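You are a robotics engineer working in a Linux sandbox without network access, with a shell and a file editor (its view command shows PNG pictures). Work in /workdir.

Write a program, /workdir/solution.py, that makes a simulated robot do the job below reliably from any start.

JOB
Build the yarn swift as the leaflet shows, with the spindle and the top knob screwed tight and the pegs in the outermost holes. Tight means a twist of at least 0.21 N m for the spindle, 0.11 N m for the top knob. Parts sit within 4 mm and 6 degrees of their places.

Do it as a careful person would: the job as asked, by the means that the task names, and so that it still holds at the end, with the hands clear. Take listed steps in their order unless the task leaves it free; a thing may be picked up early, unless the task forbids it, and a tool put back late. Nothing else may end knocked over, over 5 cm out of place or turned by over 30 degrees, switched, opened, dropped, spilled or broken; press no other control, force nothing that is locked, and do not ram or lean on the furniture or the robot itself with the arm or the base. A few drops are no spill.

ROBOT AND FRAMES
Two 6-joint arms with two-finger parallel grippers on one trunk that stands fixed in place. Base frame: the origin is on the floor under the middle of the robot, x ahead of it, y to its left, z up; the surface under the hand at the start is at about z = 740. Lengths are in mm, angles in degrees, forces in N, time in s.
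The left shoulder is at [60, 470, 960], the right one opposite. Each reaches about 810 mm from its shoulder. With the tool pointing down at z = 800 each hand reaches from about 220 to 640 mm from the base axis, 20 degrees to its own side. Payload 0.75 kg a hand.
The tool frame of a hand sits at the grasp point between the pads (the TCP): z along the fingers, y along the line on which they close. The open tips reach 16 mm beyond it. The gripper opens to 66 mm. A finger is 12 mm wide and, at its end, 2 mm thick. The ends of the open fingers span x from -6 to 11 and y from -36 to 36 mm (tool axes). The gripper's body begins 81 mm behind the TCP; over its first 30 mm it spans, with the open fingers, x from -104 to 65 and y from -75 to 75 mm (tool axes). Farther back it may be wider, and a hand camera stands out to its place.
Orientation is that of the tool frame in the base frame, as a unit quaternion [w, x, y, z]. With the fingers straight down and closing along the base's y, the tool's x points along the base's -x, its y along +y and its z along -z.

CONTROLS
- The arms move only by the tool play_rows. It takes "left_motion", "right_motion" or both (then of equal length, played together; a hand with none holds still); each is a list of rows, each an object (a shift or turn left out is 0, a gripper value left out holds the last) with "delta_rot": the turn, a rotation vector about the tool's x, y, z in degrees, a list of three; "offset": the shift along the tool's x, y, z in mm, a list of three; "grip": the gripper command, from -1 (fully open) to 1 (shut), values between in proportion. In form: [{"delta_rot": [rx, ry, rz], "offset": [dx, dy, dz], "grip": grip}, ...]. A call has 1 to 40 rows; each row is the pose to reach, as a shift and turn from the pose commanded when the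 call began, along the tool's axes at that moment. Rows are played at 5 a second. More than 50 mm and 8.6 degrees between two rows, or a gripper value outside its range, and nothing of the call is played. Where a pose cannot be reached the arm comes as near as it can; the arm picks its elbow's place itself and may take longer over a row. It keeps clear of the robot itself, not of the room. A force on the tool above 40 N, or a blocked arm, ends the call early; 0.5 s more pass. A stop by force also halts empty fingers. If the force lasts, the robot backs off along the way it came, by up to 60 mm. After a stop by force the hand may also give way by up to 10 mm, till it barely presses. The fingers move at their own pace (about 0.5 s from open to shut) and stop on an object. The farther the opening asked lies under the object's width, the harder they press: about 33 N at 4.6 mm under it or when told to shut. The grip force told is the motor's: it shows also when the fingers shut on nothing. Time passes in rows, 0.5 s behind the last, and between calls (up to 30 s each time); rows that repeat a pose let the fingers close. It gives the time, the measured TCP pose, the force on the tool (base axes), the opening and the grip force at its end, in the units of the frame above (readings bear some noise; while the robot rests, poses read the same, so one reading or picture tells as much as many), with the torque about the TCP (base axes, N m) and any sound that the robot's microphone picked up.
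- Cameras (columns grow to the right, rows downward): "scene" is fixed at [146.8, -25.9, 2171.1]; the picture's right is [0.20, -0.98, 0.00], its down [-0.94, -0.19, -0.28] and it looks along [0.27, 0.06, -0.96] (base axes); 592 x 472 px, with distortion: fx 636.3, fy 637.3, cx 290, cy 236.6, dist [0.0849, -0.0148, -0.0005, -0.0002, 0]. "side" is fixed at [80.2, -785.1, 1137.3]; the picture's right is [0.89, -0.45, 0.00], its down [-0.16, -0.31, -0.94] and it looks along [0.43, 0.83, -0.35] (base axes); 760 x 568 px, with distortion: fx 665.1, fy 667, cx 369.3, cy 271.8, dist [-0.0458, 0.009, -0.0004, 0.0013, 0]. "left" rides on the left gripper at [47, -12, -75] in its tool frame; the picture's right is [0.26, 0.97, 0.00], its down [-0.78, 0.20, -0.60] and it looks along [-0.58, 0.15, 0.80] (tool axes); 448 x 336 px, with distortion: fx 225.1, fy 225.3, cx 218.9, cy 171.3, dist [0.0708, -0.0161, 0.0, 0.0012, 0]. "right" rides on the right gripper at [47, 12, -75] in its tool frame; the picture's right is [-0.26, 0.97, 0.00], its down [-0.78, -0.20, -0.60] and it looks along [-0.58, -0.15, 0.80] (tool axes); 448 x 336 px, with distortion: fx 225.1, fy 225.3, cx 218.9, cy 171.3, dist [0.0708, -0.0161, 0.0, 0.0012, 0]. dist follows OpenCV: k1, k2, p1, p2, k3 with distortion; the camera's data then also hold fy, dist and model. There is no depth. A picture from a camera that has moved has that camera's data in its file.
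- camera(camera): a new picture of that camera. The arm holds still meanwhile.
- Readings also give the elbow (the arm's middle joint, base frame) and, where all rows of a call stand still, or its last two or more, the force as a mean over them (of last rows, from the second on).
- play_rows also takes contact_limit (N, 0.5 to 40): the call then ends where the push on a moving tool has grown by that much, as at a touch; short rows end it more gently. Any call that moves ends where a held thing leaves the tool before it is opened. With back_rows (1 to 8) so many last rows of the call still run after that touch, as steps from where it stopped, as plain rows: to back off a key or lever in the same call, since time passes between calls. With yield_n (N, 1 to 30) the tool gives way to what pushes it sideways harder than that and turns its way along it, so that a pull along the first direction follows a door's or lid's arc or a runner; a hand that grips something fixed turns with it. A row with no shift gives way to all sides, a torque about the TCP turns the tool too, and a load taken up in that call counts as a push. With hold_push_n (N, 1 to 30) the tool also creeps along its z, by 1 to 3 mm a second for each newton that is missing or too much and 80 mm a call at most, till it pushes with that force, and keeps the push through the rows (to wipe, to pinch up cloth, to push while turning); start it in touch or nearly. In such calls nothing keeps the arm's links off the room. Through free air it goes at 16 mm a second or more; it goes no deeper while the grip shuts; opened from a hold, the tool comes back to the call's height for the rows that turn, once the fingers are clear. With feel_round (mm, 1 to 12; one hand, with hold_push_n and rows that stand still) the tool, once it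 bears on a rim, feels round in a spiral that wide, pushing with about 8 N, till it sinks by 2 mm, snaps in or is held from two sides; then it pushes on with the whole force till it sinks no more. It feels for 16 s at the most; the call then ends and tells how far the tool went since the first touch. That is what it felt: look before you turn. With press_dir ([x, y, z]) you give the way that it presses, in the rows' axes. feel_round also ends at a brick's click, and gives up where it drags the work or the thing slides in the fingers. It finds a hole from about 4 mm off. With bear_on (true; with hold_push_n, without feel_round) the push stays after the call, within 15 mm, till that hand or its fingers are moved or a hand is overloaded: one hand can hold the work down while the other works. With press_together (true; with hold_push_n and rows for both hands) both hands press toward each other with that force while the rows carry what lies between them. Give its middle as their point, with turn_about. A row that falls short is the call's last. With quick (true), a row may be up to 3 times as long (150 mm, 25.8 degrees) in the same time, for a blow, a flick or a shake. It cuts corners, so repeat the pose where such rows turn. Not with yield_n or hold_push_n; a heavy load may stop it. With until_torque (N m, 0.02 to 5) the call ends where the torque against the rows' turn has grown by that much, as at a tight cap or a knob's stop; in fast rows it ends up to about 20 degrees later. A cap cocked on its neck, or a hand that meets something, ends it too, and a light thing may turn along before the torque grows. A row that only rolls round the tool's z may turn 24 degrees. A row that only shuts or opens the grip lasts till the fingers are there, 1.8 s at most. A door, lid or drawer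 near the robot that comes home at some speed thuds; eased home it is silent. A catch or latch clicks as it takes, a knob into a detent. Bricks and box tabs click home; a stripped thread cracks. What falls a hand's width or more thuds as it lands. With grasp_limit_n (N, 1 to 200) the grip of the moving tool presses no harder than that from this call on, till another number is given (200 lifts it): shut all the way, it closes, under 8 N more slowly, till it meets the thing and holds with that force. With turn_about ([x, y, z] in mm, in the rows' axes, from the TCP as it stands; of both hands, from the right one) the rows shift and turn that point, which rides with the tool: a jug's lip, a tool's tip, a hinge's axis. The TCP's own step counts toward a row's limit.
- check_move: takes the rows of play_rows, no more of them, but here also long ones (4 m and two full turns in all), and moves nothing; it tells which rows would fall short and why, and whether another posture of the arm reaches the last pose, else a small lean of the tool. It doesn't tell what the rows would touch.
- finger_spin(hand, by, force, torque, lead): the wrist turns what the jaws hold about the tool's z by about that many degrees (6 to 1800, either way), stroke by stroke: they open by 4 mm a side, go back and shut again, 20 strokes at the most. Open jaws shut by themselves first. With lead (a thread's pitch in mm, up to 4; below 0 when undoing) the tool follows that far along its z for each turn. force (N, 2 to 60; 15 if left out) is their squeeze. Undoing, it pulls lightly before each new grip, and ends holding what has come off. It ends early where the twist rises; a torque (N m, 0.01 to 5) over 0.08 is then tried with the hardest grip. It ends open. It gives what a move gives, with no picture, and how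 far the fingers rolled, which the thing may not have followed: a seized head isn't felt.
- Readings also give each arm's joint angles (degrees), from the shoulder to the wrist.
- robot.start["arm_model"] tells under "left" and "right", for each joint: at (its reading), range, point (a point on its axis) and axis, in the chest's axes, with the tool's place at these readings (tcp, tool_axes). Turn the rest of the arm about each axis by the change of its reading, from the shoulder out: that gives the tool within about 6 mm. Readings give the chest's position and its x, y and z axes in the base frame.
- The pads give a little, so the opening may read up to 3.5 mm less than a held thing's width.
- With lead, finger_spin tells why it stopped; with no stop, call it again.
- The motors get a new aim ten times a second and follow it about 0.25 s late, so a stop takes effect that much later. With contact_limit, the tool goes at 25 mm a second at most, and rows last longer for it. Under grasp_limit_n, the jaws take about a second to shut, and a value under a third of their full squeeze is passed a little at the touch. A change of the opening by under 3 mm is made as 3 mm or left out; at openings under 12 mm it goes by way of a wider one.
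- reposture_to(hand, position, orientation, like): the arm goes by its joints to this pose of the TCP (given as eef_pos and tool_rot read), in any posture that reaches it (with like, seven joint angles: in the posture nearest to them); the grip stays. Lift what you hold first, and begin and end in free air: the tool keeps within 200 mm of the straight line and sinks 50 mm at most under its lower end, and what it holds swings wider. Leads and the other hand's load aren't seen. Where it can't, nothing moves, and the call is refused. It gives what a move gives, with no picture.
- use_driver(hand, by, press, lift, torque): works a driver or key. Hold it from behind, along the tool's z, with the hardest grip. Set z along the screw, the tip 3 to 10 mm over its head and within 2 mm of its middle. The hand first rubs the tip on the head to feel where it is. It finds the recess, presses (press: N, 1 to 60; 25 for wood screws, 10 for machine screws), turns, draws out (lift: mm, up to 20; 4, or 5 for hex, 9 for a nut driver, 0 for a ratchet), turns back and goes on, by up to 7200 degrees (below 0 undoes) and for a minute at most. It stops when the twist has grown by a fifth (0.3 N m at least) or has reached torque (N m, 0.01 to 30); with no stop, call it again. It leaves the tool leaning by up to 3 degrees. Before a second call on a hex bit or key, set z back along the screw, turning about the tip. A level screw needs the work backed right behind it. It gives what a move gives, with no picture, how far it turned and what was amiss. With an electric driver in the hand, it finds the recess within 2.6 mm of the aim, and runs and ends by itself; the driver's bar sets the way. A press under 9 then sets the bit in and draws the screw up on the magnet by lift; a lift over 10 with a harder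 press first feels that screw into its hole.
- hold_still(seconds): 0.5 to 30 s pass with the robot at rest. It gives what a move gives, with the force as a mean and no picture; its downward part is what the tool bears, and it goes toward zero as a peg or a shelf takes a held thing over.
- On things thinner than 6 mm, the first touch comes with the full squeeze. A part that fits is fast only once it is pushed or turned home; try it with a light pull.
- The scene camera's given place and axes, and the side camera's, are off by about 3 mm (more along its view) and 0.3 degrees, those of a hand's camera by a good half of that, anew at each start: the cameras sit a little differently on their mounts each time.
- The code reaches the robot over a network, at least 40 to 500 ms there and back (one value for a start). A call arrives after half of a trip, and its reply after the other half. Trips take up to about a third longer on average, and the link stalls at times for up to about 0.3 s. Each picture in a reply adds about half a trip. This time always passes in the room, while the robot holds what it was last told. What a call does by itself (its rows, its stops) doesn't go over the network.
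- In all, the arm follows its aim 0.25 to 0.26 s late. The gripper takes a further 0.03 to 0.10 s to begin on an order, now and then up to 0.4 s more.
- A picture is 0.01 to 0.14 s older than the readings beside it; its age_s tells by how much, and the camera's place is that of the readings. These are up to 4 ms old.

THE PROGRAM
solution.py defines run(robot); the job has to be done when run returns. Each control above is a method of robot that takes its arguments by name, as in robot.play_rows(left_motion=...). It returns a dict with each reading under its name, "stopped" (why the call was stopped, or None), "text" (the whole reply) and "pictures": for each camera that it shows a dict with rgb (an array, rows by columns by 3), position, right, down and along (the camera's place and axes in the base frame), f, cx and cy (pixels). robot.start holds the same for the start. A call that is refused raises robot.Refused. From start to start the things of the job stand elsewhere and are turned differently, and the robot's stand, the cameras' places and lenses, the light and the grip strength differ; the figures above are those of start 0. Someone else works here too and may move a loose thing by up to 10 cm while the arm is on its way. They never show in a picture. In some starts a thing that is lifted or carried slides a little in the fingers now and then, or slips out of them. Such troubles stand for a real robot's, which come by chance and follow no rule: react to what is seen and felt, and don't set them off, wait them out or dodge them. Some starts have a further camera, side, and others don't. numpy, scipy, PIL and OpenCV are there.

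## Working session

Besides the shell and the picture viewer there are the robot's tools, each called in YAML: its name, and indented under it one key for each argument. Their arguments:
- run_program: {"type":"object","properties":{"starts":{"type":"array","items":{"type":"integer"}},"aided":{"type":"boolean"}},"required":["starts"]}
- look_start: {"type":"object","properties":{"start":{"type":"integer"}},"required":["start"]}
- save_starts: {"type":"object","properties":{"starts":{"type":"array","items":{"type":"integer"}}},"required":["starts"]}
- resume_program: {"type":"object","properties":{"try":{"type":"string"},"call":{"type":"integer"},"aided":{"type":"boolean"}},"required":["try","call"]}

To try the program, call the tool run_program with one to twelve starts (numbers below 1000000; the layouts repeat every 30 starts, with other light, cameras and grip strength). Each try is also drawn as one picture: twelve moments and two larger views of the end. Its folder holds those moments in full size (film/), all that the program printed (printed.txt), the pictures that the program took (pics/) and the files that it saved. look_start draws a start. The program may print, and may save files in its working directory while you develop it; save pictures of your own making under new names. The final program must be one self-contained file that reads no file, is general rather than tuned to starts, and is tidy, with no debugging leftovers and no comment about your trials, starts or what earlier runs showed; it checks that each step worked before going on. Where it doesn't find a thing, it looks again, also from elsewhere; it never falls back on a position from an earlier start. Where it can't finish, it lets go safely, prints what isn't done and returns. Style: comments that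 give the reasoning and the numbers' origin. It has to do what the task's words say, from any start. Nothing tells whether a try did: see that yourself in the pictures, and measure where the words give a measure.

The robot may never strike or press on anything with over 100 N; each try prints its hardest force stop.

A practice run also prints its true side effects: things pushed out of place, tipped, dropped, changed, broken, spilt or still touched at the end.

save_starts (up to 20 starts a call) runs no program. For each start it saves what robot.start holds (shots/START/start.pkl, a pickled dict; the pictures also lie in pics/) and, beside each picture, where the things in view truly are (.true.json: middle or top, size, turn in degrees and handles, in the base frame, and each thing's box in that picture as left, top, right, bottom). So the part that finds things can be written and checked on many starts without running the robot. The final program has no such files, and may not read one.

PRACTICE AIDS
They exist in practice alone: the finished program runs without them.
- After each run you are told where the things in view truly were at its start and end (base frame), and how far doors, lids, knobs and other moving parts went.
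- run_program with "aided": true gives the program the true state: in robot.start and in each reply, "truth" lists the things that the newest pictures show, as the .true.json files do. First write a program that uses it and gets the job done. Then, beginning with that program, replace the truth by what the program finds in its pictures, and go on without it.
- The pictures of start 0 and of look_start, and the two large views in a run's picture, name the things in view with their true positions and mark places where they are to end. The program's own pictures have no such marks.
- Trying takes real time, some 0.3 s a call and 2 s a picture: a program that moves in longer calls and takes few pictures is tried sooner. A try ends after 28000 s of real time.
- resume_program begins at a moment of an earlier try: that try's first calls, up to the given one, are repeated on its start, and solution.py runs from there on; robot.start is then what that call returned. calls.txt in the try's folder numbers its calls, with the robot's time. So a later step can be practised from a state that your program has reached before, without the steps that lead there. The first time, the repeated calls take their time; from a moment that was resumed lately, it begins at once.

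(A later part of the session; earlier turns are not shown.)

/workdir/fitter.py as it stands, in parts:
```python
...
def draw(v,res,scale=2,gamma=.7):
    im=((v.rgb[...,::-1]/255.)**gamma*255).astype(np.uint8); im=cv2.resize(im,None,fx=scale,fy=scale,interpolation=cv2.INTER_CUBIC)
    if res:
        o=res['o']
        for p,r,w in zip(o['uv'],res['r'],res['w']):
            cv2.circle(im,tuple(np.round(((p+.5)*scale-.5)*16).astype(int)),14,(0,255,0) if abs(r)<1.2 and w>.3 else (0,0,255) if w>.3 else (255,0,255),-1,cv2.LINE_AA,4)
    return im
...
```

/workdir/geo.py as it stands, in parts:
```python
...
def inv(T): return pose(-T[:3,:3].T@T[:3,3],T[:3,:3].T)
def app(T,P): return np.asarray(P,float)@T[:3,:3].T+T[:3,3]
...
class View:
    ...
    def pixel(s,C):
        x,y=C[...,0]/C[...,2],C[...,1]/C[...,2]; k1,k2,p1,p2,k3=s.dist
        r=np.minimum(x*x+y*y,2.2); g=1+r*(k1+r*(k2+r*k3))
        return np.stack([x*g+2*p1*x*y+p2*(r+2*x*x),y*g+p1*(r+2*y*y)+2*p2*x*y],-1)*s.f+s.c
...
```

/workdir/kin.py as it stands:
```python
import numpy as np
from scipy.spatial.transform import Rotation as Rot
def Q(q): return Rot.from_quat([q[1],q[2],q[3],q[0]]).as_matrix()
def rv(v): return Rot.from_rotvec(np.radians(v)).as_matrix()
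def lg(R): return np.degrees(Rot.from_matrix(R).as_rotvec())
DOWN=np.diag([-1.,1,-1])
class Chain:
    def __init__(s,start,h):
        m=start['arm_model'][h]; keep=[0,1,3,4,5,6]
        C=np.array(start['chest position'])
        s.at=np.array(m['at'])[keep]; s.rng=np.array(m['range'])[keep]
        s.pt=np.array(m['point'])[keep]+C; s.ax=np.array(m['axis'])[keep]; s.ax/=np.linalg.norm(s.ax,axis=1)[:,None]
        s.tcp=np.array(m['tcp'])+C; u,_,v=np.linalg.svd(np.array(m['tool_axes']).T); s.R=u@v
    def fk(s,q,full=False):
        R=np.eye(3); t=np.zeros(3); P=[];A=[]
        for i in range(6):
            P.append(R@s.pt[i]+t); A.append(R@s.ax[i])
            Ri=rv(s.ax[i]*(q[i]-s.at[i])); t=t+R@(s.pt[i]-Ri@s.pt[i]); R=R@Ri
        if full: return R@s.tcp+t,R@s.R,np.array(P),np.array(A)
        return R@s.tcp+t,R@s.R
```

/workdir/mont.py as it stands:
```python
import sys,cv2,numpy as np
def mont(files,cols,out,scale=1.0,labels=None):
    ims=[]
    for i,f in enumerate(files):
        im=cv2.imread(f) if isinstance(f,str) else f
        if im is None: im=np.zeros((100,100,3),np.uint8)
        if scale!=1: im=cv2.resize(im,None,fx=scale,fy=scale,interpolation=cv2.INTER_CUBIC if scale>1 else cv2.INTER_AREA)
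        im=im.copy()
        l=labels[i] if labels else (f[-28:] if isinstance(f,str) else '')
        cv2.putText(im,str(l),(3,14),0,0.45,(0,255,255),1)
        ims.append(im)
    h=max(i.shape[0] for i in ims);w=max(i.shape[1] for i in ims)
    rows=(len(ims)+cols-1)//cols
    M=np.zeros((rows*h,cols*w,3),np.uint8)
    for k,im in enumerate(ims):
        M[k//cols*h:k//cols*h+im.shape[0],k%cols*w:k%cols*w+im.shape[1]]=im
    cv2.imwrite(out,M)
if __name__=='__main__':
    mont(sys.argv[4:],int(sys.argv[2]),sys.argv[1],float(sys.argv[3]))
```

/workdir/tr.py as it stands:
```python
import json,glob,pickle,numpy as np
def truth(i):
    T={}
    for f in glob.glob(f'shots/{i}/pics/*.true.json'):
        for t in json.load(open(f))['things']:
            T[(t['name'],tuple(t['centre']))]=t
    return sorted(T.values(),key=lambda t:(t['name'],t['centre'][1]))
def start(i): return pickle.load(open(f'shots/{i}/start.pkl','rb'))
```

```bash
cd /workdir; cat > t3.py <<'E'
import pickle
from kin import *
from tr import *
np.set_printoptions(precision=2,suppress=True,linewidth=200)
ch=Chain(start(0),'left'); h='left'
def ik(p,R,q):
    q=np.array(q,float)
    for _ in range(6):
        p1,R1,P,A=ch.fk(q,True); J=np.r_[np.radians(np.cross(A,p1-P)).T,A.T]
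        q+=np.linalg.solve(J,np.r_[p-p1,lg(R@R1.T)])
    return q
O=pickle.load(open('runs/006_start0/dyn.pkl','rb'))
for k,(tag,q,r) in enumerate(O[:62]):
    qm=ik(np.array(r[h+'_eef_pos']),Q(r[h+'_tool_rot']),q)
    p1,R1,P,A=ch.fk(qm,True); J=np.r_[np.cross(A,p1-P).T/1000,A.T]
    tau=J.T@np.r_[r[h+'_contact_force'],r[h+'_torque']]
    if k<36 and k%2: continue
    print(tag,q-O[0][1],'m',qm-O[0][1],'e',q-qm,'tau',tau[:5].round(1))
E
python3 t3.py
```

```text
stair [0. 0. 0. 0. 0. 0.] m [ 0.19 -0.23 -0.1   0.01  0.4  -0.11] e [-0.19  0.23  0.1  -0.01 -0.4   0.11] tau [-0.1  0.5  2.3 -0.1  1.6]
stair [0.2 0.3 0.4 0.6 0.6 0.6] m [ 0.16 -0.08  0.05  0.66  0.61 -0.02] e [ 0.04  0.38  0.35 -0.06 -0.01  0.62] tau [-0.5 -0.7  0.2 -0.4  0.4]
stair [0.4 0.6 0.8 1.2 1.2 1.2] m [0.14 0.23 0.44 1.21 1.08 1.03] e [ 0.26  0.37  0.36 -0.01  0.12  0.17] tau [ 0.3 -0.9 -0.2 -0.   0.2]
stair [0.6 0.9 1.2 1.8 1.8 1.8] m [0.41 0.65 0.53 1.54 2.01 1.65] e [ 0.19  0.25  0.67  0.26 -0.21  0.15] tau [-0.4 -1.2 -1.1 -0.3 -0.4]
stair [0.6 0.9 1.2 1.8 1.8 1.8] m [0.42 0.8  0.8  1.83 1.8  1.89] e [ 0.18  0.1   0.4  -0.03 -0.   -0.09] tau [-0.2 -0.6 -1.   0.1 -0.5]
stair [0.4 0.6 0.8 1.2 1.2 1.2] m [0.42 0.81 0.67 1.38 1.87 1.59] e [-0.02 -0.21  0.13 -0.18 -0.67 -0.39] tau [ 0.2  0.4  2.1 -0.   1.6]
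stair [0.2 0.3 0.4 0.6 0.6 0.6] m [0.42 0.86 0.31 0.67 1.19 1.15] e [-0.22 -0.56  0.09 -0.07 -0.59 -0.55] tau [-0.3  1.1  2.   0.   1.2]
stair [ 0.  0.  0. -0.  0.  0.] m [0.31 0.76 0.27 0.12 0.32 0.19] e [-0.31 -0.76 -0.27 -0.12 -0.32 -0.19] tau [0.2 2.3 1.9 0.2 0.5]
stair [-0.2 -0.3 -0.4 -0.6 -0.6 -0.6] m [ 0.23  0.63 -0.17 -0.5  -0.37 -0.24] e [-0.43 -0.93 -0.23 -0.1  -0.23 -0.36] tau [0.1 2.1 1.7 0.2 0.5]
stair [-0.4 -0.6 -0.8 -1.2 -1.2 -1.2] m [ 0.06  0.65 -0.86 -1.   -0.56 -0.81] e [-0.46 -1.25  0.06 -0.2  -0.64 -0.39] tau [0.6 2.6 1.7 0.4 0.2]
stair [-0.6 -0.9 -1.2 -1.8 -1.8 -1.8] m [-0.28  0.25 -1.02 -1.7  -1.52 -1.59] e [-0.32 -1.15 -0.18 -0.1  -0.28 -0.21] tau [ 0.   0.6 -1.1  0.1 -1.1]
stair [-0.8 -1.2 -1.6 -2.4 -2.4 -2.4] m [-0.5  -0.07 -1.22 -2.01 -2.21 -2.27] e [-0.3  -1.13 -0.38 -0.39 -0.19 -0.13] tau [ 0.4  1.7  0.5  0.3 -0.2]
stair [-0.8 -1.2 -1.6 -2.4 -2.4 -2.4] m [-0.66 -0.08 -1.91 -2.43 -1.74 -2.53] e [-0.14 -1.12  0.31  0.03 -0.66  0.13] tau [-0.1  1.2  0.3 -0.2 -0.3]
stair [-0.6 -0.9 -1.2 -1.8 -1.8 -1.8] m [-0.68 -0.28 -1.59 -1.82 -1.64 -2.3 ] e [ 0.08 -0.62  0.39  0.02 -0.16  0.5 ] tau [-0.3  0.2 -1.  -0.2 -0.9]
stair [-0.4 -0.6 -0.8 -1.2 -1.2 -1.2] m [-0.65 -0.3  -1.27 -1.18 -0.89 -1.7 ] e [ 0.25 -0.3   0.47 -0.02 -0.31  0.5 ] tau [-0.5  0.  -0.2 -0.3 -0.2]
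stair [-0.2 -0.3 -0.4 -0.6 -0.6 -0.6] m [-0.43 -0.26 -0.7  -0.7  -0.47 -0.6 ] e [ 0.23 -0.04  0.3   0.1  -0.13  0.  ] tau [-0.4 -0.7 -0.9 -0.2 -0.5]
stair [0. 0. 0. 0. 0. 0.] m [-0.21 -0.2  -0.48 -0.13  0.02 -0.46] e [ 0.21  0.2   0.48  0.13 -0.02  0.46] tau [ 0.2 -0.9 -1.  -0.1 -0.5]
stair [0.2 0.3 0.4 0.6 0.6 0.6] m [-0.   -0.08 -0.12  0.48  0.63  0.56] e [ 0.2   0.38  0.52  0.12 -0.03  0.04] tau [-0.3 -0.7 -0.3 -0.2  0. ]
still [0.3  0.45 0.6  0.9  0.9  0.9 ] m [ 0.01  0.24 -0.12  1.    1.49  0.41] e [ 0.29  0.21  0.72 -0.1  -0.59  0.49] tau [-0.4 -0.8  0.4 -0.3  0.6]
still [0.3  0.45 0.6  0.9  0.9  0.9 ] m [ 0.01  0.23 -0.01  1.    1.4   0.4 ] e [ 0.29  0.22  0.61 -0.1  -0.5   0.5 ] tau [-0.1 -0.2  0.5 -0.1  0.4]
still [0.3  0.45 0.6  0.9  0.9  0.9 ] m [0.05 0.25 0.03 1.   1.18 0.55] e [ 0.25  0.2   0.57 -0.1  -0.28  0.35] tau [-0.  -1.3 -1.3 -0.1 -0.4]
rand [-0.05 -0.23  0.31 -0.2  -0.84  0.06] m [ 0.08  0.27 -0.03  0.02 -0.18  0.57] e [-0.13 -0.5   0.34 -0.21 -0.65 -0.5 ] tau [-0.1  0.5  0.6  0.1  0.3]
still [-0.05 -0.23  0.31 -0.2  -0.84  0.06] m [ 0.1   0.28 -0.06 -0.07 -0.23  0.62] e [-0.15 -0.51  0.38 -0.12 -0.61 -0.56] tau [-0.4  0.5  0.6 -0.   0.3]
rand [ 0.42  0.42 -0.76 -1.57 -0.92 -0.26] m [ 0.15  0.25 -0.3  -1.3  -1.1   0.19] e [ 0.27  0.17 -0.46 -0.27  0.18 -0.45] tau [-0.3  0.8  1.5 -0.   0.9]
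still [ 0.42  0.42 -0.76 -1.57 -0.92 -0.26] m [ 0.17  0.27 -0.36 -1.3  -1.06  0.09] e [ 0.26  0.15 -0.4  -0.27  0.14 -0.35] tau [-0.5  0.4  1.4 -0.1  1. ]
rand [-1.03 -0.28 -1.2  -1.03 -0.84 -0.62] m [-0.74  0.23 -0.58 -1.05 -1.06 -0.34] e [-0.29 -0.51 -0.62  0.01  0.22 -0.28] tau [-0.3  1.5  2.  -0.1  0.9]
rand [ 0.06  0.48 -0.3   1.07 -0.97  0.05] m [-0.18  0.33 -0.88  0.98 -0.43 -0.37] e [ 0.25  0.14  0.58  0.09 -0.54  0.42] tau [-0.  -0.3  1.2 -0.2  1.1]
rand [ 0.26 -0.09 -0.79 -1.22 -0.76 -0.08] m [-0.15  0.38 -0.9  -0.74 -0.19 -0.31] e [ 0.41 -0.48  0.1  -0.49 -0.57  0.23] tau [0.1 0.9 1.4 0.1 0.7]
still [ 0.26 -0.09 -0.79 -1.22 -0.76 -0.08] m [-0.01  0.36 -0.89 -1.   -0.24 -0.31] e [ 0.27 -0.45  0.09 -0.22 -0.52  0.23] tau [-0.2  0.8  1.3  0.   0.7]
rand [-0.5  -0.28 -0.33  0.24 -0.09  0.06] m [-0.1   0.26 -0.74  0.15  0.04 -0.  ] e [-0.4  -0.54  0.41  0.09 -0.12  0.06] tau [ 0.3  0.1 -0.7  0.  -0.7]
still [-0.5  -0.28 -0.33  0.24 -0.09  0.06] m [-0.18  0.22 -0.67  0.32  0.01 -0.14] e [-0.32 -0.49  0.34 -0.08 -0.09  0.19] tau [ 0.3  0.2 -0.3 -0.  -0.4]
rand [-0.36 -0.23  0.43  1.19 -1.56  1.21] m [-0.19  0.29  0.08  1.06 -1.45  1.06] e [-0.17 -0.52  0.35  0.13 -0.11  0.15] tau [-0.3 -0.9 -2.6 -0.2 -1.7]
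rand [ 0.44  0.32  0.01 -0.61  1.16  1.66] m [ 0.17  0.31  0.01 -0.44  1.32  1.39] e [ 0.27  0.01  0.   -0.18 -0.16  0.27] tau [-0.3  0.9  1.9 -0.1  1.1]
rand [ 0.62  0.64  0.09 -1.51 -0.3   0.36] m [ 0.34  0.33 -0.03 -1.36 -0.14  0.51] e [ 0.29  0.31  0.12 -0.15 -0.17 -0.15] tau [-0.1 -0.2  0.3  0.1  0.3]
still [ 0.62  0.64  0.09 -1.51 -0.3   0.36] m [ 0.31  0.32  0.   -1.28 -0.25  0.46] e [ 0.31  0.32  0.08 -0.23 -0.05 -0.1 ] tau [ 0.  -0.9 -0.2  0.2  0.3]
rand [-0.62  0.09  0.14  0.4  -1.48 -0.96] m [-0.1   0.29  0.09  0.21 -1.23 -0.37] e [-0.51 -0.21  0.06  0.19 -0.26 -0.59] tau [ 0.  -0.1  0.1 -0.1  0.2]
still [-0.62  0.09  0.14  0.4  -1.48 -0.96] m [-0.11  0.3   0.06  0.21 -1.2  -0.38] e [-0.51 -0.21  0.09  0.19 -0.28 -0.58] tau [-0.3  0.2  0.6 -0.2  0.4]
rand [-0.27 -0.85  1.19 -0.8   0.03 -0.56] m [-0.12  0.17  0.9  -0.7  -0.07 -0.4 ] e [-0.16 -1.03  0.29 -0.09  0.1  -0.16] tau [ 0.6  0.5 -1.4  0.3 -1.4]
rand [ 0.53  0.64  0.31 -2.5  -0.25  0.38] m [ 0.28  0.28  0.43 -2.43  0.24 -0.08] e [ 0.25  0.36 -0.12 -0.07 -0.49  0.46] tau [-0.6  1.2  3.4 -0.1  2.1]
rand [ 0.3  -0.52  1.26 -1.62 -0.96  0.64] m [ 0.3   0.33  0.36 -1.78 -0.26  0.39] e [ 0.01 -0.85  0.9   0.15 -0.7   0.24] tau [-0.4 -0.4 -1.4 -0.3 -1. ]
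still [ 0.3  -0.52  1.26 -1.62 -0.96  0.64] m [ 0.3   0.32  0.39 -1.77 -0.27  0.4 ] e [-0.   -0.84  0.87  0.15 -0.69  0.23] tau [ 0.1 -0.3 -1.6 -0.1 -1.1]
rand [-0.08  1.05 -0.05 -0.93 -0.68 -1.39] m [ 0.23  0.93 -0.23 -1.   -0.09 -1.1 ] e [-0.31  0.12  0.18  0.06 -0.58 -0.29] tau [0.2 1.1 3.2 0.1 2.1]
still [-0.08  1.05 -0.05 -0.93 -0.68 -1.39] m [ 0.23  0.87 -0.13 -1.01 -0.29 -1.09] e [-0.31  0.18  0.08  0.07 -0.39 -0.3 ] tau [-0.1  1.1  3.1 -0.   2. ]
rand [-0.61  0.23  0.26  0.99 -1.05  1.39] m [-0.44  0.88 -0.18  0.98 -0.63  0.85] e [-0.17 -0.66  0.44  0.02 -0.42  0.54] tau [ 0.1  0.3 -0.5 -0.1 -0.5]
```

```bash
cd /workdir; cat >> t3.py <<'E'
print('=====')
from scipy.optimize import least_squares
for blk in (O[:75],O[75:]):
    C=np.array([q for t,q,r in blk]); M=np.array([ik(np.array(r[h+'_eef_pos']),Q(r[h+'_tool_rot']),q) for t,q,r in blk])
    def pred(x): return np.clip(M[:-1],C[1:]-x[:6],C[1:]-x[6:])
    x=least_squares(lambda x:(pred(x)-M[1:]).ravel(),np.r_[[.25,.3,.5,.1,.1,.3],[-.25,-1,-.2,-.1,-.5,-.3]]).x
    print('lag+',x[:6],'lag-',x[6:]); Rz=M[1:]-pred(x); print('res',Rz.std(0))
    E=np.array([ch.fk(a)[0]-ch.fk(b)[0] for a,b in zip(M[1:],pred(x))]); mv=np.array([t!='still' for t,_,_ in blk[1:]])
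    print('cart',E[mv].std(0),'still',E[~mv].std(0)); print(np.corrcoef(Rz.T))
    print('still moves',np.array([np.array(blk[i+1][2][h+'_eef_pos'])-blk[i][2][h+'_eef_pos'] for i in np.nonzero(~mv)[0]]).T)
E
python3 t3.py | sed -n '/=====/,$p'
```

```text
=====
lag+ [ 0.26  0.31  0.64  0.05 -0.14  0.33] lag- [-0.35 -1.25 -0.22 -0.22 -0.4  -0.35]
res [0.06 0.07 0.19 0.13 0.22 0.15]
cart [0.61 0.61 0.8 ] still [0.31 0.39 0.47]
[[ 1.    0.05 -0.19 -0.54  0.09  0.58]
 [ 0.05  1.   -0.6  -0.16  0.43  0.02]
 [-0.19 -0.6   1.    0.2  -0.72 -0.04]
 [-0.54 -0.16  0.2   1.   -0.02 -0.47]
 [ 0.09  0.43 -0.72 -0.02  1.   -0.04]
 [ 0.58  0.02 -0.04 -0.47 -0.04  1.  ]]
still moves [[-0.3 -0.1  0.1  0.3  0.  -0.2  0.   0.1  0.1 -0.1  0.2  0.2 -0.1  0.7  0.2]
 [ 0.1  0.2 -0.6 -0.2 -0.2 -0.4  0.2 -0.2  0.   0.  -0.2 -1.1  0.1 -0.7 -0.1]
 [-0.3 -0.4 -0.4  0.1  0.1  0.2  0.1 -0.1  0.1  0.   0.1  1.1  0.   0.5  0.3]]
lag+ [ 0.24  0.45  0.29 -0.94  0.32  1.05] lag- [-0.43 -0.44 -0.67 -1.31  0.02  0.46]
res [0.1  0.09 0.13 0.17 0.14 0.26]
cart [0.79 0.48 0.51] still [0.5  0.37 0.33]
[[ 1.    0.23  0.03 -0.53 -0.08  0.59]
 [ 0.23  1.   -0.48 -0.07  0.08  0.17]
 [ 0.03 -0.48  1.    0.05 -0.5   0.09]
 [-0.53 -0.07  0.05  1.    0.03 -0.63]
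 [-0.08  0.08 -0.5   0.03  1.    0.02]
 [ 0.59  0.17  0.09 -0.63  0.02  1.  ]]
still moves [[-0.6 -0.4 -0.2  0.2  0.4  0.  -0.3 -0.1  0.2 -0.2  0.3  0.4 -0.2  0.5  0.4]
 [ 0.1  0.   0.   0.  -0.1 -0.5  0.1 -0.4  0.1  0.   0.  -0.1  0.1  0.  -0.1]
 [-0.5 -0.2  0.2  0.1  0.1  0.1  0.   0.   0.   0.   0.1  0.4 -0.1  0.2  0.2]]
```

```bash
cd /workdir; cat > t4.py <<'E'
from fitter import *
from tr import *
from mont import mont
ims=[]
for st,c in ((2,'side'),(9,'side'),(17,'side'),(25,'side'),(9,'scene'),(20,'scene')):
    v=View(start(st)['pictures'][c]); im=draw(v,None,1,.6)
    def line(a,b,col):
        P=np.linspace(a,b,60); C=app(inv(v.T),P); C=C[C[:,2]>50]; uv=v.pixel(C)
        for p in uv: cv2.circle(im,tuple(np.round(p).astype(int)),1,col,-1)
    line([185,-620,833],[185,620,833],(0,0,255)); line([185,620,833],[-200,620,833],(0,0,255))
    ims.append(im); print(st,c,v.T[:3,3])
mont(ims,3,'v/a.png',.9)
E
python3 t4.py
```

```text
2 side [  148.3 -1303.4  1132.1]
9 side [ 134.1  909.5 1267.4]
17 side [-332.7 -560.5 1174.7]
25 side [  36.9  846.  1228.1]
9 scene [ 479.7 -282.7 1822.9]
20 scene [ 733.7  287.2 1849.4]
```

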